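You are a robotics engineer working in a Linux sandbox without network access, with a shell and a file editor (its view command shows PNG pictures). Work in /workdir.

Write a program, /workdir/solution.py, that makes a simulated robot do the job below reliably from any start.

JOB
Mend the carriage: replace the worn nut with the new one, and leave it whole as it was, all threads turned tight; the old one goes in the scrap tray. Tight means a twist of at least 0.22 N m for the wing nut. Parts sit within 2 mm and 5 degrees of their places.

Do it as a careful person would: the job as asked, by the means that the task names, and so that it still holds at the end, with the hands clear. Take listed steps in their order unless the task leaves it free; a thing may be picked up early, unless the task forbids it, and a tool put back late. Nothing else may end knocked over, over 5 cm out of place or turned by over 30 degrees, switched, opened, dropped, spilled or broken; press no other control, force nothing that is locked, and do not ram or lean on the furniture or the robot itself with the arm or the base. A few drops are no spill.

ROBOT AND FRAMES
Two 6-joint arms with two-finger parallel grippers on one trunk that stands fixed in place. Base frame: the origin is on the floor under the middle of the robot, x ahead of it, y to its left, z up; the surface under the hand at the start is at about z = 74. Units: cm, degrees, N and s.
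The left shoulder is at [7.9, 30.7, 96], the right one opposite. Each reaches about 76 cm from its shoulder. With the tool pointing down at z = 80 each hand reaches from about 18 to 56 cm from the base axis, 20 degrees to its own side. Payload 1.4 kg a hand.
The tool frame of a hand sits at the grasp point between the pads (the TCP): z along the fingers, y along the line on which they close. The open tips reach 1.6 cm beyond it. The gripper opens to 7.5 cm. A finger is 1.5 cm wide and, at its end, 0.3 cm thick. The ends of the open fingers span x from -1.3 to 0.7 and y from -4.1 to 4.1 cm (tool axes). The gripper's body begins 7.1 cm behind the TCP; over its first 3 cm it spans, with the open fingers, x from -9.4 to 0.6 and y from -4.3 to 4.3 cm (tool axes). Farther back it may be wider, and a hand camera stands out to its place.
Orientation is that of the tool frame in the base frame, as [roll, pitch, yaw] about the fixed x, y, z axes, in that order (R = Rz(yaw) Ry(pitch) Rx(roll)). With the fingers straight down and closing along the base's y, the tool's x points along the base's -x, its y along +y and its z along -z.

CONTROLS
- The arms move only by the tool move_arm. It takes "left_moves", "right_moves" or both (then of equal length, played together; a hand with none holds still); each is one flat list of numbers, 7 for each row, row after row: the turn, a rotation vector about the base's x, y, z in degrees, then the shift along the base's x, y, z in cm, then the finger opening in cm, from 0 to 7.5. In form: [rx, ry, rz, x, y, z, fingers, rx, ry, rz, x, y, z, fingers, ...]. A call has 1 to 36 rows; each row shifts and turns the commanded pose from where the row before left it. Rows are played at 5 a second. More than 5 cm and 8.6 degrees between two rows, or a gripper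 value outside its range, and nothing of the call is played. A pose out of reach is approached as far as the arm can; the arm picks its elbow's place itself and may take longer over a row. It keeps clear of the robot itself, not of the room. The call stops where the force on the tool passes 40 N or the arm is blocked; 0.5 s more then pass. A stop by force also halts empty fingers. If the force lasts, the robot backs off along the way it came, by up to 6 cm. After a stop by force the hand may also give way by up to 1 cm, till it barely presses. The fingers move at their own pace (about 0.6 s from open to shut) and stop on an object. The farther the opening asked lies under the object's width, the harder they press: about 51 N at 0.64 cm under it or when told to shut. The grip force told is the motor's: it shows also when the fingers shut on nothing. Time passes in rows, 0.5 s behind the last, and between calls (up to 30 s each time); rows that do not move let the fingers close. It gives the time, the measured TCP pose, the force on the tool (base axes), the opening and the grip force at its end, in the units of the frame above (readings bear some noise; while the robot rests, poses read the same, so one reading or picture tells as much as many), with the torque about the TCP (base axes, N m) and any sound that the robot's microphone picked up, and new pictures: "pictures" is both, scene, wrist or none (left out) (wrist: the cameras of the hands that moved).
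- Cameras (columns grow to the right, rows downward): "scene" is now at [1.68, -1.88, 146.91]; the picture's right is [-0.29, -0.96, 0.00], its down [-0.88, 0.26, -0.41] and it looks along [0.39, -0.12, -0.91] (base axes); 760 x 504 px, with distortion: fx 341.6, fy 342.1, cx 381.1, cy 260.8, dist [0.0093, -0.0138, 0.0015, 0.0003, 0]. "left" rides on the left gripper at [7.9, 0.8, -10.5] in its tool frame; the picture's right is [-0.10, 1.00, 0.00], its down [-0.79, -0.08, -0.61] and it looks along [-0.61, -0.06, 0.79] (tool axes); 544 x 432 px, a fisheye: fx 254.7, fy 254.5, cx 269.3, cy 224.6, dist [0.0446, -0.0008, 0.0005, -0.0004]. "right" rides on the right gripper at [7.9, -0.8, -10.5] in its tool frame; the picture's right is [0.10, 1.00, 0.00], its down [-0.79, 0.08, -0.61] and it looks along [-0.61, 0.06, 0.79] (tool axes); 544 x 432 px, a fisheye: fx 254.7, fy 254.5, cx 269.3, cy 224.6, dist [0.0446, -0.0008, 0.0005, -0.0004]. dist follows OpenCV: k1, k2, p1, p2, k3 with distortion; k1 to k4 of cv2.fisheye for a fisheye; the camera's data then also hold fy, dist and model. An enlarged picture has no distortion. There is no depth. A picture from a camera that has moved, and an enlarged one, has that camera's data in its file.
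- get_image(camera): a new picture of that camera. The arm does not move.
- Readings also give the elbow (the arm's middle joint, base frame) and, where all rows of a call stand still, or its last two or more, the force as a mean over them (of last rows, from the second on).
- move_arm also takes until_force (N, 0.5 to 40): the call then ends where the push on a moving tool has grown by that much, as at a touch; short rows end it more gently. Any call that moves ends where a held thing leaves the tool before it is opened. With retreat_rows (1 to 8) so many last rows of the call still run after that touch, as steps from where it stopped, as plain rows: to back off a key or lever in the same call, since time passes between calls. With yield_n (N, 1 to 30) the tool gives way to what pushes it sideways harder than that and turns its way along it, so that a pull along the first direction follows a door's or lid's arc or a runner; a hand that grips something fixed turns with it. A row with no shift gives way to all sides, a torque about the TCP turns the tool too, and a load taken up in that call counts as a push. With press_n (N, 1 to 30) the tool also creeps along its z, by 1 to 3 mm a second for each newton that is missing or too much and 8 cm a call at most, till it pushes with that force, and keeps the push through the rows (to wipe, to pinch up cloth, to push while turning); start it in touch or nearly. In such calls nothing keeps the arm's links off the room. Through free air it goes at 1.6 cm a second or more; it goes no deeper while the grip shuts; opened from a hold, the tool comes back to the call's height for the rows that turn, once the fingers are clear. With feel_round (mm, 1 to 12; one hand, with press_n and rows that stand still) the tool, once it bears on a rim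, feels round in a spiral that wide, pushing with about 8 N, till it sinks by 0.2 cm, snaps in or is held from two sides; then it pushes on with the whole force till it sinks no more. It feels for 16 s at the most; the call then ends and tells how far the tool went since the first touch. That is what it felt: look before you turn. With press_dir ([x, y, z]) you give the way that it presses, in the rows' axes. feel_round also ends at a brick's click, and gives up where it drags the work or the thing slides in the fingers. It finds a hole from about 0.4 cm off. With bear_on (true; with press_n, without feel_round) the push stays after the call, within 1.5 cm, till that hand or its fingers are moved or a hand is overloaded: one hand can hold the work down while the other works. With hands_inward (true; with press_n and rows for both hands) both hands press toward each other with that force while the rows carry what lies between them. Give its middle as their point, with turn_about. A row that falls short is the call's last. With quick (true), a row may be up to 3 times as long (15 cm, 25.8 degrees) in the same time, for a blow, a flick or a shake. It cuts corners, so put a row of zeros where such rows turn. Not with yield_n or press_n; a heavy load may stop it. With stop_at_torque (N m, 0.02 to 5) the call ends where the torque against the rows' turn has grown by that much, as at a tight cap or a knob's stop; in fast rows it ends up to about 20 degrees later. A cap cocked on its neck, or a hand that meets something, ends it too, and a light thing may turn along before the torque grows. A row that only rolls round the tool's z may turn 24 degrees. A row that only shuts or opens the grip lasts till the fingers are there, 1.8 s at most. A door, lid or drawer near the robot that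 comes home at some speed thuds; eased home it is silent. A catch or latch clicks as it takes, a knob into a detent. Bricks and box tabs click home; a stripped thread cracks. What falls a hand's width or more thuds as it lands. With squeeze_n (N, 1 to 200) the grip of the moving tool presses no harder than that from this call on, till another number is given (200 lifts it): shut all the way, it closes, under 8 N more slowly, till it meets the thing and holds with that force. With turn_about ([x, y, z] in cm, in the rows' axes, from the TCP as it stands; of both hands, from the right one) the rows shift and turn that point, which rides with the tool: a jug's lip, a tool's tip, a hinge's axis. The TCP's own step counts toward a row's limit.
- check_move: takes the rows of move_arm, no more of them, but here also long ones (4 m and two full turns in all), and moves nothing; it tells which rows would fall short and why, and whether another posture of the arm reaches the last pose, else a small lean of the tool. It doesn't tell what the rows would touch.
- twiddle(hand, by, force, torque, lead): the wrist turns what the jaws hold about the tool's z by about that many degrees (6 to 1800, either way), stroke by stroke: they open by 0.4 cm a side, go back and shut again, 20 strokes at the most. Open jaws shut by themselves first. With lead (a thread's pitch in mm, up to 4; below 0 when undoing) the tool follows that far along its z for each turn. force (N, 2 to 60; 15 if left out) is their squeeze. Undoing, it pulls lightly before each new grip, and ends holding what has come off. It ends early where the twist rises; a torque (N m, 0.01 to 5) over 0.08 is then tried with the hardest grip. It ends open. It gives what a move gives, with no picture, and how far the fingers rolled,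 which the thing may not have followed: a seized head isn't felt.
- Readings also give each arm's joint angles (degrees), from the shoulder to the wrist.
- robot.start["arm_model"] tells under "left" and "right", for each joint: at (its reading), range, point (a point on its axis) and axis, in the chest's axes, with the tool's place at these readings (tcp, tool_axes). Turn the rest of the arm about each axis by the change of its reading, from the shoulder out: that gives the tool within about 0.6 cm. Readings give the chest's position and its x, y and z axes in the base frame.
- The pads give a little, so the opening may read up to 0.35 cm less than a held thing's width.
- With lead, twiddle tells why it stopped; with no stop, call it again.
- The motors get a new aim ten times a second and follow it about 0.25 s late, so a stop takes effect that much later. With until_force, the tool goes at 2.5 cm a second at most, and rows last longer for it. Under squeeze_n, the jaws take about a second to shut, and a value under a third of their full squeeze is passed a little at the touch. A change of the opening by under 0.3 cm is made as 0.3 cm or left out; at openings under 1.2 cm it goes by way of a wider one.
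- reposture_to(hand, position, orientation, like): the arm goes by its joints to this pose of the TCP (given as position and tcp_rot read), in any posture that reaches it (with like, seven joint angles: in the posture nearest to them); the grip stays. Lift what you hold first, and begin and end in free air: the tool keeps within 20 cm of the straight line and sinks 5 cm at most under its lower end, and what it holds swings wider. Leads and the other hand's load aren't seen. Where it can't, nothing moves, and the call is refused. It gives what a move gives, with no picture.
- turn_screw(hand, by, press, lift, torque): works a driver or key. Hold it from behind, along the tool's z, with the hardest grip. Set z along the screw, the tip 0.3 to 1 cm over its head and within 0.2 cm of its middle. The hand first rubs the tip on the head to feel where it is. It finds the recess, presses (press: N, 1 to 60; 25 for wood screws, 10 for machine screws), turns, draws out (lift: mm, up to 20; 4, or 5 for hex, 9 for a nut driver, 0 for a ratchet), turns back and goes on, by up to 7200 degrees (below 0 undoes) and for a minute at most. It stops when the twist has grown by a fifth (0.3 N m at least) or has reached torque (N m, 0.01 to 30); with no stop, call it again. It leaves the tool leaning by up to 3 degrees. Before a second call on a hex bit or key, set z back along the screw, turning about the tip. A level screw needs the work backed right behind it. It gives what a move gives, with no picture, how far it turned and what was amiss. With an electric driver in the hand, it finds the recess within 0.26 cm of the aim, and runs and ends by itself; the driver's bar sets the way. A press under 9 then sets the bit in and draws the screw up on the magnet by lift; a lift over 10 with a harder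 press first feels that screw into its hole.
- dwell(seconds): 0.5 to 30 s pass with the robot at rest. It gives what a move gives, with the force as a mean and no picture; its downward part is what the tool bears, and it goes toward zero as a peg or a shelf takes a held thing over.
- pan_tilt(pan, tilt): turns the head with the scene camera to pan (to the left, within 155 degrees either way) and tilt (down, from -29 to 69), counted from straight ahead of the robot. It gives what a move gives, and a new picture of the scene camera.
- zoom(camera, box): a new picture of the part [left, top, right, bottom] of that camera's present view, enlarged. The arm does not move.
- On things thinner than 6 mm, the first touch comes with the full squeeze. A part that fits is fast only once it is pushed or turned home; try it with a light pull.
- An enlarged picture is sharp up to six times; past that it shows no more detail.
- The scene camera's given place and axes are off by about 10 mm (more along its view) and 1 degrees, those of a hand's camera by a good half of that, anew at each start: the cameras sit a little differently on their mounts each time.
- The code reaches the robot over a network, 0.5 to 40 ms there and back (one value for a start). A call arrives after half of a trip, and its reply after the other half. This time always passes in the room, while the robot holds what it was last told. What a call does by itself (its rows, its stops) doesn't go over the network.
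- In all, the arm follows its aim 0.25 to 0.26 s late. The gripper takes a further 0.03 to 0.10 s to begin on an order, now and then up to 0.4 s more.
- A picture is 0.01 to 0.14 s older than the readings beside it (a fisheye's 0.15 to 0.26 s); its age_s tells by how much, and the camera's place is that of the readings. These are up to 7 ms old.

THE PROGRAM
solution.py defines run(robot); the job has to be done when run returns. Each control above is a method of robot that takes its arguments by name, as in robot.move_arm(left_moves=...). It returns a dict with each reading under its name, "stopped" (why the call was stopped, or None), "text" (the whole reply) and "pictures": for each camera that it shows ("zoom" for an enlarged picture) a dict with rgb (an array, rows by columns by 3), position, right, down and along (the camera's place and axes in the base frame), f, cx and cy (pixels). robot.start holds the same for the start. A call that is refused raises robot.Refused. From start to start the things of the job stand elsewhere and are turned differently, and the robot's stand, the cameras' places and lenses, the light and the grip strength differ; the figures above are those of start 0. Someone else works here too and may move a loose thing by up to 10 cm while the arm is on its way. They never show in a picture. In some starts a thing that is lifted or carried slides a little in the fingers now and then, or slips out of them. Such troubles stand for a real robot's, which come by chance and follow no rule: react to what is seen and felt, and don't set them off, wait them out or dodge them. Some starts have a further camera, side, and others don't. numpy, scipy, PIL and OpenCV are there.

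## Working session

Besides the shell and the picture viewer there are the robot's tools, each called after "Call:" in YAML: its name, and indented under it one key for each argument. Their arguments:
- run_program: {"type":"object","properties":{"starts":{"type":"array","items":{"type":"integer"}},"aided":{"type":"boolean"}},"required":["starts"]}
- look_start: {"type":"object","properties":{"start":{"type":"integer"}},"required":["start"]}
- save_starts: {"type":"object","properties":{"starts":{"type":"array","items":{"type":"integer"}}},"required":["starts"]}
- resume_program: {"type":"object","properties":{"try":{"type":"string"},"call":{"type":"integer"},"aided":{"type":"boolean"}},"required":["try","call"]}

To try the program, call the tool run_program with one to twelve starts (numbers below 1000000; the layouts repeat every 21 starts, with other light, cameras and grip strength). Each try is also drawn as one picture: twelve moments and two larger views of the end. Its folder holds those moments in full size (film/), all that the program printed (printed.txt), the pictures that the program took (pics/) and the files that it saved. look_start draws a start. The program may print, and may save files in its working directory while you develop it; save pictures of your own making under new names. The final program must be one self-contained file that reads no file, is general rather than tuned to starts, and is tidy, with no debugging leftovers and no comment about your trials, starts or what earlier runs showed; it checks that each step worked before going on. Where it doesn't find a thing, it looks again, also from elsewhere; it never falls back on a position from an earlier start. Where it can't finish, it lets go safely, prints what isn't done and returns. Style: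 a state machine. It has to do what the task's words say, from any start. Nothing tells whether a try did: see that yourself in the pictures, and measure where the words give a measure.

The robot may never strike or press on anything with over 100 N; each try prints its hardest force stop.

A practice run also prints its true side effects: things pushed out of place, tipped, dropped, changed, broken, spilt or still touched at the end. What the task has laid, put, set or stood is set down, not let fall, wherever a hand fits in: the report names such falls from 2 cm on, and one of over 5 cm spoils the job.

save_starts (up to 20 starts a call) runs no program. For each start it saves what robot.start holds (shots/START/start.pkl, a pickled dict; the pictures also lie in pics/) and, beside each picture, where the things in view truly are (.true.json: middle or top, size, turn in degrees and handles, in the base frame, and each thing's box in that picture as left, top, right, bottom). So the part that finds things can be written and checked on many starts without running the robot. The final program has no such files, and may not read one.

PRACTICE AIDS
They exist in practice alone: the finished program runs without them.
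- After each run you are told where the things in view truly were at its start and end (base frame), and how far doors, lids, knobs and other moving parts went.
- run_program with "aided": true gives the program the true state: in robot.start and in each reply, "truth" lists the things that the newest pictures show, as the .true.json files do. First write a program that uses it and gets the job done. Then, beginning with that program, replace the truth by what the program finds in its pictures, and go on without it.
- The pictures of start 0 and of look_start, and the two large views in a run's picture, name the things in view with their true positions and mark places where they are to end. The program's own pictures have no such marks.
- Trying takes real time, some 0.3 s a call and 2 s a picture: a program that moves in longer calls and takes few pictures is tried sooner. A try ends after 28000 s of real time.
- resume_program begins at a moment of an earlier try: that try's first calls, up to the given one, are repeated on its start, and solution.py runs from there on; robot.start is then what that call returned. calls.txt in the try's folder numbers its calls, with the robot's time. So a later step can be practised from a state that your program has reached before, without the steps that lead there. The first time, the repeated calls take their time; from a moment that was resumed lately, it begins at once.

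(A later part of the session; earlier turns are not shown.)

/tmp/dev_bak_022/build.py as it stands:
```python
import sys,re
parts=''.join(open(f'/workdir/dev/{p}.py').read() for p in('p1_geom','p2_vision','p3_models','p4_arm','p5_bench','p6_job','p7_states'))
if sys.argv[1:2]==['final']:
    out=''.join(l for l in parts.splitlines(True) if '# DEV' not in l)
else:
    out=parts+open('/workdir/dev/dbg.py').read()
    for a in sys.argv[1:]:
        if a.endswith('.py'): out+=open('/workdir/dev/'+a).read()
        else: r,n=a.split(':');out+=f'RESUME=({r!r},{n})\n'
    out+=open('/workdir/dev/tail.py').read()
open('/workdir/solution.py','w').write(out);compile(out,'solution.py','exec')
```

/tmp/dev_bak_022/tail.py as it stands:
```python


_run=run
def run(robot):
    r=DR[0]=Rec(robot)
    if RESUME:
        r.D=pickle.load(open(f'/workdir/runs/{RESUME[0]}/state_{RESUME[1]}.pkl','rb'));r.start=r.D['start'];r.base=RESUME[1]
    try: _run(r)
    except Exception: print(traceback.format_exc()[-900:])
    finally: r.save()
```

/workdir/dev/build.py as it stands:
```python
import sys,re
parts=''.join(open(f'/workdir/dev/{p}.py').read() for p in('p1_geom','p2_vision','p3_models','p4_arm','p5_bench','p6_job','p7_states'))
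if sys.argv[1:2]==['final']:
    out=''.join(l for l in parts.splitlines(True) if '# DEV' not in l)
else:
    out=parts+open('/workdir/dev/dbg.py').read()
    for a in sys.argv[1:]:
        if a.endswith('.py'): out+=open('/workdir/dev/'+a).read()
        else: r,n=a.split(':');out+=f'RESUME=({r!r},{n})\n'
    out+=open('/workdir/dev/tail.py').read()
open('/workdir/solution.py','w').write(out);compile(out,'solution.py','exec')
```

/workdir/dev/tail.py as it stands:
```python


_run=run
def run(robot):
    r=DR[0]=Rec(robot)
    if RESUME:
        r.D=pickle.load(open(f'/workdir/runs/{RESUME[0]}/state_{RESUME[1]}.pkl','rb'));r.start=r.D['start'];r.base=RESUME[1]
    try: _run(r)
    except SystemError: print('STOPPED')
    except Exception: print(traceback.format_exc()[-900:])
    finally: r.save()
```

Call:
run_program:
  starts: [337,339,343,344,345,346,348,350,351,352,353,372]
  aided: true

```text
start 337: the program ran to its end; ended at 1490 s after 1101 calls; force stops 0; side effects: none; picture: runs/058_start337/film.png
truly, at the start (base frame, cm): new nut middle [50.1, 30.9, 76.0], turned -16.0 degrees; keeper plate middle [48.5, -8.0, 78.4], turned -90.0 degrees; wing nut middle [48.5, -1.6, 79.9], turned -90.0 degrees; wing nut middle [48.5, -14.4, 79.9], turned -90.0 degrees; worn nut middle [48.5, -8.0, 79.2], turned -90.0 degrees; scrap tray top [51.0, -44.0, 74.4], turned -93.0 degrees; scrap tray middle [51.0, -44.0, 75.4], turned -93.0 degrees; leaflet middle [72.0, -8.3, 87.3], turned -110.0 degrees
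truly, at the end (base frame, cm): new nut middle [48.5, -8.1, 79.2], turned -90.0 degrees; keeper plate middle [48.5, -8.0, 78.4], turned -90.0 degrees; wing nut middle [48.5, -1.6, 79.9], turned -179.0 degrees; wing nut middle [48.5, -14.4, 79.9], turned 157.0 degrees; worn nut middle [51.6, -44.1, 76.4], turned -135.0 degrees; scrap tray top [51.0, -44.0, 74.4], turned -93.0 degrees; scrap tray middle [51.0, -44.0, 75.4], turned -93.0 degrees
RECHECK tips hand 5 nut 1.0 45 53
RECHECK tips hand 5 nut 1.0 29 50

start 339: the program ran to its end; ended at 1436 s after 980 calls; force stops 0; side effects: none; picture: runs/058_start339/film.png
truly, at the start (base frame, cm): new nut middle [52.7, 20.8, 76.0], turned -151.0 degrees; keeper plate middle [48.5, -3.0, 78.4], turned -90.0 degrees; wing nut middle [48.5, 3.4, 79.9], turned -90.0 degrees; wing nut middle [48.5, -9.4, 79.9], turned -90.0 degrees; worn nut middle [48.5, -3.0, 79.2], turned -90.0 degrees; scrap tray top [51.0, -39.0, 74.4], turned -93.0 degrees; scrap tray middle [51.0, -39.0, 75.4], turned -93.0 degrees
truly, at the end (base frame, cm): new nut middle [48.6, -3.1, 79.2], turned -90.0 degrees; keeper plate middle [48.6, -3.0, 78.4], turned -90.0 degrees; wing nut middle [48.5, 3.4, 79.9], turned -51.0 degrees; wing nut middle [48.5, -9.4, 79.9], turned 164.0 degrees; worn nut middle [51.3, -39.2, 76.4], turned -127.0 degrees; scrap tray top [51.0, -39.0, 74.4], turned -93.0 degrees; scrap tray middle [51.0, -39.0, 75.4], turned -93.0 degrees
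put_on_plate: the keeper plate is not where it was
  at call 464
RECHECK tips hand 5 nut 1.3 31 42
RECHECK tips hand 5 nut 0.6 22 42

start 343: the program ran to its end; ended at 1420 s after 988 calls; force stops 0; side effects: none; picture: runs/058_start343/film.png
truly, at the start (base frame, cm): new nut middle [51.3, 31.3, 76.0], turned 41.0 degrees; keeper plate middle [48.5, 12.0, 78.4], turned -90.0 degrees; wing nut middle [48.5, 18.4, 79.9], turned -90.0 degrees; wing nut middle [48.5, 5.6, 79.9], turned -90.0 degrees; worn nut middle [48.5, 12.0, 79.2], turned -90.0 degrees; scrap tray top [51.0, -24.0, 74.4], turned -93.0 degrees; scrap tray middle [51.0, -24.0, 75.4], turned -93.0 degrees
truly, at the end (base frame, cm): new nut middle [48.5, 12.0, 79.2], turned 90.0 degrees; keeper plate middle [48.4, 12.0, 78.4], turned -90.0 degrees; wing nut middle [48.5, 18.4, 79.9], turned -48.0 degrees; wing nut middle [48.5, 5.6, 79.9], turned -65.0 degrees; worn nut middle [51.8, -24.2, 76.4], turned -132.0 degrees; scrap tray top [51.0, -24.0, 74.4], turned -93.0 degrees; scrap tray middle [51.0, -24.0, 75.4], turned -93.0 degrees
RECHECK tips hand 5 nut 1.1 39 61
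RECHECK tips hand 5 nut 1.1 27 40

start 344: the program ran to its end; ended at 1503 s after 1031 calls; force stops 0; side effects: none; picture: runs/058_start344/film.png
truly, at the start (base frame, cm): new nut middle [43.2, 28.9, 76.0], turned -153.0 degrees; keeper plate middle [48.5, 2.0, 78.4], turned -90.0 degrees; wing nut middle [48.5, 8.4, 79.9], turned -90.0 degrees; wing nut middle [48.5, -4.4, 79.9], turned -90.0 degrees; worn nut middle [48.5, 2.0, 79.2], turned -90.0 degrees; scrap tray top [51.0, -34.0, 74.4], turned -93.0 degrees; scrap tray middle [51.0, -34.0, 75.4], turned -93.0 degrees
truly, at the end (base frame, cm): new nut middle [48.5, 2.0, 79.2], turned -90.0 degrees; keeper plate middle [48.5, 2.0, 78.4], turned -90.0 degrees; wing nut middle [48.5, 8.4, 79.9], turned -45.0 degrees; wing nut middle [48.5, -4.4, 79.9], turned 157.0 degrees; worn nut middle [51.6, -34.0, 76.4], turned -126.0 degrees; scrap tray top [51.0, -34.0, 74.4], turned -93.0 degrees; scrap tray middle [51.0, -34.0, 75.4], turned -93.0 degrees
RECHECK tips hand 5 nut 0.8 30 53
RECHECK tips hand 5 nut 0.2 33 60

start 345: the program ran to its end; ended at 1422 s after 1000 calls; force stops 0; side effects: none; picture: runs/058_start345/film.png
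truly, at the start (base frame, cm): new nut middle [40.8, 19.6, 76.0], turned 40.0 degrees; keeper plate middle [53.5, 17.0, 78.4], turned -90.0 degrees; wing nut middle [53.5, 23.4, 79.9], turned -90.0 degrees; wing nut middle [53.5, 10.6, 79.9], turned -90.0 degrees; worn nut middle [53.5, 17.0, 79.2], turned -90.0 degrees; scrap tray top [56.0, -19.0, 74.4], turned -93.0 degrees; scrap tray middle [56.0, -19.0, 75.4], turned -93.0 degrees
truly, at the end (base frame, cm): new nut middle [53.5, 17.0, 79.2], turned 90.0 degrees; keeper plate middle [53.5, 17.0, 78.4], turned -90.0 degrees; wing nut middle [53.5, 23.4, 79.9], turned -41.0 degrees; wing nut middle [53.5, 10.6, 79.9], turned -61.0 degrees; worn nut middle [56.4, -19.0, 76.4], turned -130.0 degrees; scrap tray top [56.0, -19.0, 74.4], turned -93.0 degrees; scrap tray middle [56.0, -19.0, 75.4], turned -93.0 degrees
RECHECK tips hand 5 nut 0.9 35 54
RECHECK tips hand 5 nut 1.4 43 46

start 346: the program ran to its end; ended at 1474 s after 1046 calls; force stops 0; side effects: none; picture: runs/058_start346/film.png
truly, at the start (base frame, cm): new nut middle [34.6, 28.8, 76.0], turned 73.0 degrees; keeper plate middle [48.5, 12.0, 78.4], turned -90.0 degrees; wing nut middle [48.5, 18.4, 79.9], turned -90.0 degrees; wing nut middle [48.5, 5.6, 79.9], turned -90.0 degrees; worn nut middle [48.5, 12.0, 79.2], turned -90.0 degrees; scrap tray top [51.0, -24.0, 74.4], turned -93.0 degrees; scrap tray middle [51.0, -24.0, 75.4], turned -93.0 degrees
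truly, at the end (base frame, cm): new nut middle [48.5, 12.0, 79.2], turned 90.0 degrees; keeper plate middle [48.5, 12.0, 78.4], turned -90.0 degrees; wing nut middle [48.5, 18.4, 79.9], turned -49.0 degrees; wing nut middle [48.5, 5.6, 79.9], turned -64.0 degrees; worn nut middle [52.1, -24.0, 76.4], turned -116.0 degrees; scrap tray top [51.0, -24.0, 74.4], turned -93.0 degrees; scrap tray middle [51.0, -24.0, 75.4], turned -93.0 degrees
put_on_wing_nuts: the wing nut is not where it was
  at call 541
RECHECK tips hand 5 nut 0.7 18 54
RECHECK tips hand 5 nut 0.4 33 47

start 348: the program ran to its end; ended at 1405 s after 969 calls; force stops 0; side effects: none; picture: runs/058_start348/film.png
truly, at the start (base frame, cm): new nut middle [28.2, 19.8, 76.0], turned 6.0 degrees; keeper plate middle [48.5, 12.0, 78.4], turned -90.0 degrees; wing nut middle [48.5, 18.4, 79.9], turned -90.0 degrees; wing nut middle [48.5, 5.6, 79.9], turned -90.0 degrees; worn nut middle [48.5, 12.0, 79.2], turned -90.0 degrees; scrap tray top [51.0, -24.0, 74.4], turned -93.0 degrees; scrap tray middle [51.0, -24.0, 75.4], turned -93.0 degrees
truly, at the end (base frame, cm): new nut middle [48.5, 12.0, 79.2], turned 90.0 degrees; keeper plate middle [48.5, 12.0, 78.4], turned -90.0 degrees; wing nut middle [48.5, 18.4, 79.9], turned -49.0 degrees; wing nut middle [48.5, 5.6, 79.9], turned -65.0 degrees; worn nut middle [52.1, -24.1, 76.4], turned -127.0 degrees; scrap tray top [51.0, -24.0, 74.4], turned -93.0 degrees; scrap tray middle [51.0, -24.0, 75.4], turned -93.0 degrees
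RECHECK tips hand 5 nut 0.7 36 53
RECHECK tips hand 5 nut 0.6 29 54

start 350: the program ran to its end; ended at 1403 s after 953 calls; force stops 0; side effects: none; picture: runs/058_start350/film.png
truly, at the start (base frame, cm): new nut middle [47.1, 25.3, 76.0], turned -157.0 degrees; keeper plate middle [48.5, 2.0, 78.4], turned -90.0 degrees; wing nut middle [48.5, 8.4, 79.9], turned -90.0 degrees; wing nut middle [48.5, -4.4, 79.9], turned -90.0 degrees; worn nut middle [48.5, 2.0, 79.2], turned -90.0 degrees; scrap tray top [51.0, -34.0, 74.4], turned -93.0 degrees; scrap tray middle [51.0, -34.0, 75.4], turned -93.0 degrees
truly, at the end (base frame, cm): new nut middle [48.5, 2.0, 79.2], turned -90.0 degrees; keeper plate middle [48.6, 2.0, 78.4], turned -90.0 degrees; wing nut middle [48.5, 8.4, 79.9], turned -54.0 degrees; wing nut middle [48.5, -4.4, 79.9], turned 158.0 degrees; worn nut middle [51.5, -34.1, 76.4], turned -129.0 degrees; scrap tray top [51.0, -34.0, 74.4], turned -93.0 degrees; scrap tray middle [51.0, -34.0, 75.4], turned -93.0 degrees
RECHECK tips hand 5 nut 1.2 45 51
RECHECK tips hand 5 nut 0.9 32 51

start 351: the program ran to its end; ended at 1791 s after 1207 calls; force stops 0; side effects: none; picture: runs/058_start351/film.png
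truly, at the start (base frame, cm): new nut middle [39.9, 21.7, 76.0], turned 148.0 degrees; keeper plate middle [53.5, 7.0, 78.4], turned -90.0 degrees; wing nut middle [53.5, 13.4, 79.9], turned -90.0 degrees; wing nut middle [53.5, 0.6, 79.9], turned -90.0 degrees; worn nut middle [53.5, 7.0, 79.2], turned -90.0 degrees; scrap tray top [56.0, -29.0, 74.4], turned -93.0 degrees; scrap tray middle [56.0, -29.0, 75.4], turned -93.0 degrees
truly, at the end (base frame, cm): new nut middle [53.5, 7.0, 79.2], turned 90.0 degrees; keeper plate middle [53.4, 7.1, 78.4], turned -90.0 degrees; wing nut middle [53.5, 13.4, 79.9], turned -45.0 degrees; wing nut middle [53.5, 0.6, 79.9], turned 1.0 degrees; worn nut middle [57.2, -29.0, 76.4], turned -119.0 degrees; scrap tray top [56.0, -29.0, 74.4], turned -93.0 degrees; scrap tray middle [56.0, -29.0, 75.4], turned -93.0 degrees
RECHECK hub hand 22 nut 0.5 11 22 16 16 12 17 23 29 33
RECHECK tips hand 5 nut 0.9 47 62

start 352: the program ran to its end; ended at 1344 s after 967 calls; force stops 0; side effects: none; picture: runs/058_start352/film.png
truly, at the start (base frame, cm): new nut middle [41.7, 32.1, 76.0], turned -178.0 degrees; keeper plate middle [48.5, 12.0, 78.4], turned -90.0 degrees; wing nut middle [48.5, 18.4, 79.9], turned -90.0 degrees; wing nut middle [48.5, 5.6, 79.9], turned -90.0 degrees; worn nut middle [48.5, 12.0, 79.2], turned -90.0 degrees; scrap tray top [51.0, -24.0, 74.4], turned -93.0 degrees; scrap tray middle [51.0, -24.0, 75.4], turned -93.0 degrees
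truly, at the end (base frame, cm): new nut middle [48.5, 12.1, 79.2], turned 90.0 degrees; keeper plate middle [48.5, 12.1, 78.4], turned -90.0 degrees; wing nut middle [48.5, 18.4, 79.9], turned -46.0 degrees; wing nut middle [48.5, 5.6, 79.9], turned -68.0 degrees; worn nut middle [52.0, -24.1, 76.4], turned -122.0 degrees; scrap tray top [51.0, -24.0, 74.4], turned -93.0 degrees; scrap tray middle [51.0, -24.0, 75.4], turned -93.0 degrees
RECHECK tips hand 5 nut 1.1 40 45
RECHECK tips hand 5 nut 0.6 33 54

start 353: the program ran to its end; ended at 1664 s after 1213 calls; force stops 0; side effects: none; picture: runs/058_start353/film.png
truly, at the start (base frame, cm): new nut middle [53.1, 32.8, 76.0], turned 135.0 degrees; keeper plate middle [53.5, 12.0, 78.4], turned -90.0 degrees; wing nut middle [53.5, 18.4, 79.9], turned -90.0 degrees; wing nut middle [53.5, 5.6, 79.9], turned -90.0 degrees; worn nut middle [53.5, 12.0, 79.2], turned -90.0 degrees; scrap tray top [56.0, -24.0, 74.4], turned -93.0 degrees; scrap tray middle [56.0, -24.0, 75.4], turned -93.0 degrees
truly, at the end (base frame, cm): new nut middle [53.5, 12.0, 79.2], turned 90.0 degrees; keeper plate middle [53.4, 12.0, 78.4], turned -90.0 degrees; wing nut middle [53.5, 18.4, 79.9], turned -49.0 degrees; wing nut middle [53.5, 5.6, 79.9], turned -67.0 degrees; worn nut middle [56.5, -24.0, 76.4], turned -134.0 degrees; scrap tray top [56.0, -24.0, 74.4], turned -93.0 degrees; scrap tray middle [56.0, -24.0, 75.4], turned -93.0 degrees
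put_on_plate: the keeper plate is not where it was
  at call 618
RECHECK tips hand 5 nut -0.2 30 49
RECHECK tips hand 5 nut -0.0 26 49

start 372: the program ran to its end; ended at 1798 s after 1184 calls; force stops 0; side effects: none; picture: runs/058_start372/film.png
truly, at the start (base frame, cm): new nut middle [39.9, 21.6, 76.0], turned 148.0 degrees; keeper plate middle [53.5, 7.0, 78.4], turned -90.0 degrees; wing nut middle [53.5, 13.4, 79.9], turned -90.0 degrees; wing nut middle [53.5, 0.6, 79.9], turned -90.0 degrees; worn nut middle [53.5, 7.0, 79.2], turned -90.0 degrees; scrap tray top [56.0, -29.0, 74.4], turned -93.0 degrees; scrap tray middle [56.0, -29.0, 75.4], turned -93.0 degrees
truly, at the end (base frame, cm): new nut middle [53.5, 7.0, 79.2], turned 90.0 degrees; keeper plate middle [53.4, 7.0, 78.4], turned -90.0 degrees; wing nut middle [53.5, 13.4, 79.9], turned -43.0 degrees; wing nut middle [53.5, 0.6, 79.9], turned 3.0 degrees; worn nut middle [57.1, -29.1, 76.4], turned -133.0 degrees; scrap tray top [56.0, -29.0, 74.4], turned -93.0 degrees; scrap tray middle [56.0, -29.0, 75.4], turned -93.0 degrees
RECHECK hub hand 25 nut 0.5 22 16 8 10 9 16 8 24 27 44
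RECHECK tips hand 5 nut 0.5 31 52
```

```bash
cd /workdir/dev; python3 build.py final; cd ..; grep -n -i "dev\b\|debug\|start [0-9]\|run [0-9]\|trial\|open(\|pickle\|truth" solution.py; grep -n "#" solution.py | grep -v "^[0-9]*:# -----" ; sed -n '/^class Job/,$p' solution.py | sed -n '95,200p'
```

```text
135:    LEAST_BEND = 14.    # of the elbow; a straighter arm shakes and misreads forces
181:# Colour weights that are higher inside an outline than outside it; ANY takes any contrast.
423:FINGER = [(1.6, -.4, .3), (-.85, -2.8, .7), (-3.5, -7, 1.8), (-4.5, -9.4, 4)]  # z, back edge's x, thickness
444:    middle: tuple            # of the fingertips, in the thing's frame
445:    yaw: float = None        # None if any will do
452:    edges: callable          # eye -> edge samples
453:    solids: list             # prisms that cover it
454:    size: tuple              # half width, half length, height
455:    tint: tuple              # range of its blueness, the table's being 1
456:    area: float              # of its patch of colour from above
457:    grips: tuple = (None,)   # the usual one, then spares for a cramped place
458:    side_grip: Grip = None   # for when it has tumbled
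459:    least: float = .72       # share of its edges that a match must have
462:SINK = .06          # solids end this far under a top, so as not to hide its edges
470:PITCH = .125        # of the studs' thread
471:THREAD = .7         # height over the plate at which a wing nut comes off its thread
776:TRUNK = 18.         # the robot's own body reaches this far forward
784:TUMBLED = 35        # degrees of tilt
945:        if thing.holder and best.share < .9:    # seen end-on, a part fits nearly as well a little nearer or farther
1166:TIP = 4.5           # degrees by which the new nut is tipped to enter its pocket
1170:LOOKOUTS = [  # x, y (to the arm's own side), z, yaw, lean, opening
1173:VANTAGES = [(0, 7.5), (35, 3.5), (-25, 6), (18, 2.5), (-12, 5), (45, 7)]   # yaw to the arm's own side, opening
1181:    yaw: float      # of the tool as it takes the thing
1538:BEND = 3.           # degrees a row; a faster elbow throws the hand off the stud's axis
1539:WINDOWS = {97.5: 0, 112.5: 3, 120: 3.4, 180: 5}     # spans of yaw for quarter or half turns, and their worth
1540:LOOSENED = 2.4      # opening at which the fingers just let go of the hub
1541:TIGHT = .46         # N m; the margin over the job's 0.22 covers the friction in the reading
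1607:                lag[5] = min(lag[5], self.lag[5])   # without the last stroke's press
1870:        except Exception as trouble:    # a refused call or a failed fit is a setback like any other
            if not bench.is_over_seat(wing):
                plan = self.fetch(wing, shift(z=THREAD) @ bench.seat(wing), True)
                self.insert(plan.arm, shift(z=-THREAD) @ plan.goal)
            if not self.tight[i]:
                turner = Turner(self, wing)
                self.tight[i] = turner.do_up()
                if not self.tight[i]:
                    turner.undo()
                    raise Setback('a wing nut did not run down its stud')
        return 'check_scrap_tray'

    def check_scrap_tray(self):
        bench = self.bench
        arm = self.look_at(bench.worn)
        bench.see_carriage(arm)
        for thing in (bench.tray, bench.worn):
            if not bench.see_again(arm, thing):
                self.find(thing)
        return 'clear_hands' if bench.is_scrapped() else 'scrap_worn_nut'

    def clear_hands(self):
        for arm in self.arms:
            self.withdraw(arm)
        return 'done'

    def unload(self, arm):
        if arm.load:
            self.check_load(arm)
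            self.set_aside(arm)

    def recover(self):
        """After a setback: get the hands clear, find what is lost, and put down what they still hold."""
        bench = self.bench
        for arm in self.arms:
            if arm.load and not arm.load.tumbled:
                try:
                    self.lift_clear(arm)
                    continue
                except Setback as trouble:
                    print(f'recover: {trouble}')
            if not arm.withdrawn:
                self.let_go(arm)
        for thing in bench.things:
            if thing.lost and thing.pose is not None:
                self.find(thing)
        for arm in self.arms:
            self.unload(arm)
        for part in (*bench.wings, bench.new, bench.worn, bench.plate):
            if not (part.lost or part is bench.worn and bench.is_scrapped()):
                self.stand_up(part)
                if part.pose[2, 3] > TABLE + .1 and not bench.is_over_seat(part):
                    self.park(part, part.pose[:3, 3])

    def give_up(self, state):
        """Let go safely, and say which steps are left."""
        for step, arm in product((self.unload, self.let_go, self.withdraw), self.arms):
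            try:
                step(arm)
            except Exception as trouble:
                print(f'give_up: {trouble}')
        print('Not done:', ', '.join(STEPS[STEPS.index(state):]).replace('_', ' '))


STEPS = ['find_carriage', 'calibrate_arms', 'survey_table', 'take_off_wing_nuts', 'take_off_plate', 'scrap_worn_nut',
         'seat_new_nut', 'put_on_plate', 'put_on_wing_nuts', 'check_scrap_tray', 'clear_hands']
MOST_SETBACKS = 12


def run(robot):
    job, state, setbacks, shaken = Job(robot), STEPS[0], 0, False
    while state != 'done' and setbacks < MOST_SETBACKS:
        try:
            if shaken:
                job.recover()
                shaken = False
            state = getattr(job, state)()
        except Exception as trouble:    # a refused call or a failed fit is a setback like any other
            print(f'{state}: {trouble}')
            setbacks, shaken = setbacks + 1, True
    if state != 'done':
        job.give_up(state)
```

```bash
cd /workdir; wc -l solution.py; head -60 solution.py; grep -n "DEV\|truth\|open(" solution.py | head
```

```text
1874 solution.py
"""Mend the carriage: replace its worn nut, which goes in the scrap tray, and tighten both wing nuts again.

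Every part is found by fitting its edges to the pictures of the hands' cameras. The carriage is fixed, so
each sighting of it also corrects the arm's idea of where its hand is. The job is a state machine (see Job
and run): a step that fails its check raises a Setback, the robot recovers, and the step is taken again.
"""
import copy
from dataclasses import dataclass, replace
from functools import partial
from itertools import product

import cv2
import numpy as np
from scipy.ndimage import gaussian_filter1d, maximum_filter1d
from scipy.spatial import ConvexHull

inv = np.linalg.inv
norm = np.linalg.norm


# ---------------------------------------------------------------- poses (cm, degrees)

def rot(vector):
    return cv2.Rodrigues(np.radians(np.asarray(vector, float)))[0]


def rotvec(R):
    return np.degrees(cv2.Rodrigues(np.ascontiguousarray(R[:3, :3]))[0].ravel())


def pose(p=(0, 0, 0), R=None):
    M = np.eye(4)
    M[:3, 3] = p
    if R is not None:
        M[:3, :3] = R
    return M


def shift(x=0., y=0., z=0.):
    return pose((x, y, z))


def turn(x=0., y=0., z=0.):
    return pose(R=rot((x, y, z)))


def twist(v):
    """Pose from a rotation vector and a shift."""
    return pose(v[3:6], rot(v[:3]))


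def untwist(M):
    return np.r_[rotvec(M), M[:3, 3]]


def step_to(A, B):
    """The turn and the shift, in base axes, that take A to B."""
    return np.r_[rotvec(B @ inv(A)), B[:3, 3] - A[:3, 3]]
```

Call:
run_program:
  starts: [398,378,380,382,383,385,387,389,391,393,395,397]
  aided: false

```text
start 398: the program ran to its end; ended at 1352 s after 923 calls; force stops 0; side effects: none; picture: runs/059_start398/film.png
truly, at the start (base frame, cm): new nut middle [43.0, 28.6, 76.0], turned -119.0 degrees; keeper plate middle [48.5, 2.0, 78.4], turned -90.0 degrees; wing nut middle [48.5, 8.4, 79.9], turned -90.0 degrees; wing nut middle [48.5, -4.4, 79.9], turned -90.0 degrees; worn nut middle [48.5, 2.0, 79.2], turned -90.0 degrees; scrap tray top [51.0, -34.0, 74.4], turned -93.0 degrees
truly, at the end (base frame, cm): new nut middle [48.5, 2.0, 79.2], turned -90.0 degrees; keeper plate middle [48.5, 2.1, 78.4], turned -90.0 degrees; wing nut middle [48.5, 8.4, 79.9], turned -49.0 degrees; wing nut middle [48.5, -4.4, 79.9], turned 159.0 degrees; worn nut middle [51.6, -34.0, 76.4], turned -128.0 degrees; scrap tray top [51.0, -34.0, 74.4], turned -93.0 degrees; scrap tray middle [51.0, -34.0, 75.4], turned -93.0 degrees

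start 378: the program ran to its end; ended at 1426 s after 984 calls; force stops 0; side effects: none; picture: runs/059_start378/film.png
truly, at the start (base frame, cm): new nut middle [62.6, -0.2, 76.0], turned -75.0 degrees; keeper plate middle [48.5, -8.0, 78.4], turned -90.0 degrees; wing nut middle [48.5, -1.6, 79.9], turned -90.0 degrees; wing nut middle [48.5, -14.4, 79.9], turned -90.0 degrees; worn nut middle [48.5, -8.0, 79.2], turned -90.0 degrees; scrap tray top [51.0, -44.0, 74.4], turned -93.0 degrees; scrap tray middle [51.0, -44.0, 75.4], turned -93.0 degrees
truly, at the end (base frame, cm): new nut middle [48.5, -8.0, 79.2], turned -90.0 degrees; keeper plate middle [48.5, -8.0, 78.4], turned -90.0 degrees; wing nut middle [48.5, -1.6, 79.9], turned -172.0 degrees; wing nut middle [48.5, -14.4, 79.9], turned 160.0 degrees; worn nut middle [51.3, -44.3, 76.4], turned -140.0 degrees; scrap tray top [51.0, -44.0, 74.4], turned -93.0 degrees; scrap tray middle [51.0, -44.0, 75.4], turned -93.0 degrees

start 380: the program ran to its end; ended at 1311 s after 898 calls; force stops 0; side effects: none; picture: runs/059_start380/film.png
truly, at the start (base frame, cm): new nut middle [63.4, 18.4, 76.0], turned -161.0 degrees; keeper plate middle [48.5, -3.0, 78.4], turned -90.0 degrees; wing nut middle [48.5, 3.4, 79.9], turned -90.0 degrees; wing nut middle [48.5, -9.4, 79.9], turned -90.0 degrees; worn nut middle [48.5, -3.0, 79.2], turned -90.0 degrees; scrap tray top [51.0, -39.0, 74.4], turned -93.0 degrees; scrap tray middle [51.0, -39.0, 75.4], turned -93.0 degrees
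truly, at the end (base frame, cm): new nut middle [48.5, -3.0, 79.2], turned -90.0 degrees; keeper plate middle [48.5, -3.0, 78.4], turned -90.0 degrees; wing nut middle [48.5, 3.4, 79.9], turned -52.0 degrees; wing nut middle [48.5, -9.4, 79.9], turned 157.0 degrees; worn nut middle [51.3, -39.2, 76.4], turned -139.0 degrees; scrap tray top [51.0, -39.0, 74.4], turned -93.0 degrees; scrap tray middle [51.0, -39.0, 75.4], turned -93.0 degrees

start 382: the program ran to its end; ended at 1356 s after 939 calls; force stops 0; side effects: none; picture: runs/059_start382/film.png
truly, at the start (base frame, cm): new nut middle [34.4, 23.9, 76.0], turned -9.0 degrees; keeper plate middle [48.5, 12.0, 78.4], turned -90.0 degrees; wing nut middle [48.5, 18.4, 79.9], turned -90.0 degrees; wing nut middle [48.5, 5.6, 79.9], turned -90.0 degrees; worn nut middle [48.5, 12.0, 79.2], turned -90.0 degrees; scrap tray top [51.0, -24.0, 74.4], turned -93.0 degrees; scrap tray middle [51.0, -24.0, 75.4], turned -93.0 degrees; leaflet middle [70.8, 26.0, 87.3], turned -89.0 degrees
truly, at the end (base frame, cm): new nut middle [48.5, 12.1, 79.2], turned -90.0 degrees; keeper plate middle [48.5, 12.1, 78.4], turned -90.0 degrees; wing nut middle [48.5, 18.4, 79.9], turned -50.0 degrees; wing nut middle [48.5, 5.6, 79.9], turned -64.0 degrees; worn nut middle [51.8, -24.1, 76.4], turned -138.0 degrees; scrap tray top [51.0, -24.0, 74.4], turned -93.0 degrees; scrap tray middle [51.0, -24.0, 75.4], turned -93.0 degrees; leaflet middle [70.8, 26.0, 87.3], turned -89.0 degrees

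start 383: the program ran to its end; ended at 1349 s after 926 calls; force stops 0; side effects: none; picture: runs/059_start383/film.png
truly, at the start (base frame, cm): new nut middle [51.8, 33.1, 76.0], turned -32.0 degrees; keeper plate middle [48.5, 2.0, 78.4], turned -90.0 degrees; wing nut middle [48.5, 8.4, 79.9], turned -90.0 degrees; wing nut middle [48.5, -4.4, 79.9], turned -90.0 degrees; worn nut middle [48.5, 2.0, 79.2], turned -90.0 degrees; scrap tray top [51.0, -34.0, 74.4], turned -93.0 degrees; scrap tray middle [51.0, -34.0, 75.4], turned -93.0 degrees
truly, at the end (base frame, cm): new nut middle [48.5, 2.0, 79.2], turned -90.0 degrees; keeper plate middle [48.6, 2.0, 78.4], turned -90.0 degrees; wing nut middle [48.5, 8.4, 79.9], turned -49.0 degrees; wing nut middle [48.5, -4.4, 79.9], turned 162.0 degrees; worn nut middle [51.6, -34.1, 76.4], turned -134.0 degrees; scrap tray top [51.0, -34.0, 74.4], turned -93.0 degrees; scrap tray middle [51.0, -34.0, 75.4], turned -93.0 degrees

start 385: the program ran to its end; ended at 1328 s after 912 calls; force stops 0; side effects: none; picture: runs/059_start385/film.png
truly, at the start (base frame, cm): new nut middle [51.3, 31.3, 76.0], turned 41.0 degrees; keeper plate middle [48.5, 12.0, 78.4], turned -90.0 degrees; wing nut middle [48.5, 18.4, 79.9], turned -90.0 degrees; wing nut middle [48.5, 5.6, 79.9], turned -90.0 degrees; worn nut middle [48.5, 12.0, 79.2], turned -90.0 degrees; scrap tray top [51.0, -24.0, 74.4], turned -93.0 degrees; scrap tray middle [51.0, -24.0, 75.4], turned -93.0 degrees; leaflet middle [74.7, 20.1, 87.3], turned -84.0 degrees
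truly, at the end (base frame, cm): new nut middle [48.5, 12.0, 79.2], turned 90.0 degrees; keeper plate middle [48.5, 12.0, 78.4], turned -90.0 degrees; wing nut middle [48.5, 18.4, 79.9], turned -50.0 degrees; wing nut middle [48.5, 5.6, 79.9], turned -58.0 degrees; worn nut middle [52.1, -23.9, 76.4], turned -123.0 degrees; scrap tray top [51.0, -24.0, 74.4], turned -93.0 degrees; scrap tray middle [51.0, -24.0, 75.4], turned -93.0 degrees

start 387: the program ran to its end; ended at 1417 s after 978 calls; force stops 0; side effects: none; picture: runs/059_start387/film.png
truly, at the start (base frame, cm): new nut middle [40.8, 19.6, 76.0], turned 40.0 degrees; keeper plate middle [53.5, 17.0, 78.4], turned -90.0 degrees; wing nut middle [53.5, 23.4, 79.9], turned -90.0 degrees; wing nut middle [53.5, 10.6, 79.9], turned -90.0 degrees; worn nut middle [53.5, 17.0, 79.2], turned -90.0 degrees; scrap tray top [56.0, -19.0, 74.4], turned -93.0 degrees; scrap tray middle [56.0, -19.0, 75.4], turned -93.0 degrees
truly, at the end (base frame, cm): new nut middle [53.5, 17.1, 79.2], turned 90.0 degrees; keeper plate middle [53.5, 17.0, 78.4], turned -90.0 degrees; wing nut middle [53.5, 23.4, 79.9], turned -46.0 degrees; wing nut middle [53.5, 10.6, 79.9], turned -58.0 degrees; worn nut middle [56.5, -19.0, 76.4], turned -137.0 degrees; scrap tray top [56.0, -19.0, 74.4], turned -93.0 degrees; scrap tray middle [56.0, -19.0, 75.4], turned -93.0 degrees

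start 389: the program ran to its end; ended at 1606 s after 1162 calls; force stops 0; side effects: none; picture: runs/059_start389/film.png
truly, at the start (base frame, cm): new nut middle [34.2, 20.6, 76.0], turned 153.0 degrees; keeper plate middle [53.5, 17.0, 78.4], turned -90.0 degrees; wing nut middle [53.5, 23.4, 79.9], turned -90.0 degrees; wing nut middle [53.5, 10.6, 79.9], turned -90.0 degrees; worn nut middle [53.5, 17.0, 79.2], turned -90.0 degrees; scrap tray top [56.0, -19.0, 74.4], turned -93.0 degrees; scrap tray middle [56.0, -19.0, 75.4], turned -93.0 degrees
truly, at the end (base frame, cm): new nut middle [53.5, 17.0, 79.2], turned -88.0 degrees; keeper plate middle [53.5, 17.0, 78.4], turned -90.0 degrees; wing nut middle [53.5, 23.4, 79.9], turned -39.0 degrees; wing nut middle [53.5, 10.6, 79.9], turned -56.0 degrees; worn nut middle [56.4, -18.9, 76.4], turned -156.0 degrees; scrap tray top [56.0, -19.0, 74.4], turned -93.0 degrees; scrap tray middle [56.0, -19.0, 75.4], turned -93.0 degrees

start 391: the program ran to its end; ended at 1326 s after 904 calls; force stops 0; side effects: none; picture: runs/059_start391/film.png
truly, at the start (base frame, cm): new nut middle [58.4, 35.0, 76.0], turned -6.0 degrees; keeper plate middle [48.5, 2.0, 78.4], turned -90.0 degrees; wing nut middle [48.5, 8.4, 79.9], turned -90.0 degrees; wing nut middle [48.5, -4.4, 79.9], turned -90.0 degrees; worn nut middle [48.5, 2.0, 79.2], turned -90.0 degrees; scrap tray top [51.0, -34.0, 74.4], turned -93.0 degrees; scrap tray middle [51.0, -34.0, 75.4], turned -93.0 degrees
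truly, at the end (base frame, cm): new nut middle [48.5, 2.0, 79.2], turned -90.0 degrees; keeper plate middle [48.5, 2.0, 78.4], turned -90.0 degrees; wing nut middle [48.5, 8.4, 79.9], turned -42.0 degrees; wing nut middle [48.5, -4.4, 79.9], turned 155.0 degrees; worn nut middle [51.6, -33.9, 76.4], turned -125.0 degrees; scrap tray top [51.0, -34.0, 74.4], turned -93.0 degrees; scrap tray middle [51.0, -34.0, 75.4], turned -93.0 degrees

start 393: the program ran to its end; ended at 1696 s after 1121 calls; force stops 0; side effects: none; picture: runs/059_start393/film.png
truly, at the start (base frame, cm): new nut middle [39.9, 21.7, 76.0], turned 148.0 degrees; keeper plate middle [53.5, 7.0, 78.4], turned -90.0 degrees; wing nut middle [53.5, 13.4, 79.9], turned -90.0 degrees; wing nut middle [53.5, 0.6, 79.9], turned -90.0 degrees; worn nut middle [53.5, 7.0, 79.2], turned -90.0 degrees; scrap tray top [56.0, -29.0, 74.4], turned -93.0 degrees; scrap tray middle [56.0, -29.0, 75.4], turned -93.0 degrees
truly, at the end (base frame, cm): new nut middle [53.5, 7.0, 79.2], turned 90.0 degrees; keeper plate middle [53.4, 7.0, 78.4], turned -90.0 degrees; wing nut middle [53.5, 13.4, 79.9], turned -44.0 degrees; wing nut middle [53.5, 0.6, 79.9], turned 4.0 degrees; worn nut middle [57.1, -29.1, 76.4], turned -127.0 degrees; scrap tray top [56.0, -29.0, 74.4], turned -93.0 degrees; scrap tray middle [56.0, -29.0, 75.4], turned -93.0 degrees

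start 395: the program ran to its end; ended at 1677 s after 1216 calls; force stops 0; side effects: none; picture: runs/059_start395/film.png
truly, at the start (base frame, cm): new nut middle [53.1, 32.8, 76.0], turned 135.0 degrees; keeper plate middle [53.5, 12.0, 78.4], turned -90.0 degrees; wing nut middle [53.5, 18.4, 79.9], turned -90.0 degrees; wing nut middle [53.5, 5.6, 79.9], turned -90.0 degrees; worn nut middle [53.5, 12.0, 79.2], turned -90.0 degrees; scrap tray top [56.0, -24.0, 74.4], turned -93.0 degrees; scrap tray middle [56.0, -24.0, 75.4], turned -93.0 degrees
truly, at the end (base frame, cm): new nut middle [53.5, 12.0, 79.2], turned 90.0 degrees; keeper plate middle [53.5, 12.0, 78.4], turned -90.0 degrees; wing nut middle [53.5, 18.4, 79.9], turned -51.0 degrees; wing nut middle [53.5, 5.6, 79.9], turned -68.0 degrees; worn nut middle [56.3, -24.0, 76.4], turned -128.0 degrees; scrap tray top [56.0, -24.0, 74.4], turned -93.0 degrees; scrap tray middle [56.0, -24.0, 75.4], turned -93.0 degrees

start 397: the program ran to its end; ended at 1381 s after 909 calls; force stops 0; side effects: none; picture: runs/059_start397/film.png
truly, at the start (base frame, cm): new nut middle [61.3, 17.4, 76.0], turned 74.0 degrees; keeper plate middle [48.5, -3.0, 78.4], turned -90.0 degrees; wing nut middle [48.5, 3.4, 79.9], turned -90.0 degrees; wing nut middle [48.5, -9.4, 79.9], turned -90.0 degrees; worn nut middle [48.5, -3.0, 79.2], turned -90.0 degrees; scrap tray top [51.0, -39.0, 74.4], turned -93.0 degrees; scrap tray middle [51.0, -39.0, 75.4], turned -93.0 degrees
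truly, at the end (base frame, cm): new nut middle [48.5, -3.1, 79.2], turned 89.0 degrees; keeper plate middle [48.6, -3.0, 78.4], turned -90.0 degrees; wing nut middle [48.5, 3.4, 79.9], turned -47.0 degrees; wing nut middle [48.5, -9.4, 79.9], turned 162.0 degrees; worn nut middle [51.3, -39.1, 76.4], turned -127.0 degrees; scrap tray top [51.0, -39.0, 74.4], turned -93.0 degrees; scrap tray middle [51.0, -39.0, 75.4], turned -93.0 degrees
```

```bash
cd /workdir; for d in runs/059_*; do echo "== $d"; cat $d/printed.txt; done
```

```text
== runs/059_start378
== runs/059_start380
== runs/059_start382
== runs/059_start383
== runs/059_start385
== runs/059_start387
== runs/059_start389
== runs/059_start391
== runs/059_start393
== runs/059_start395
== runs/059_start397
== runs/059_start398
```

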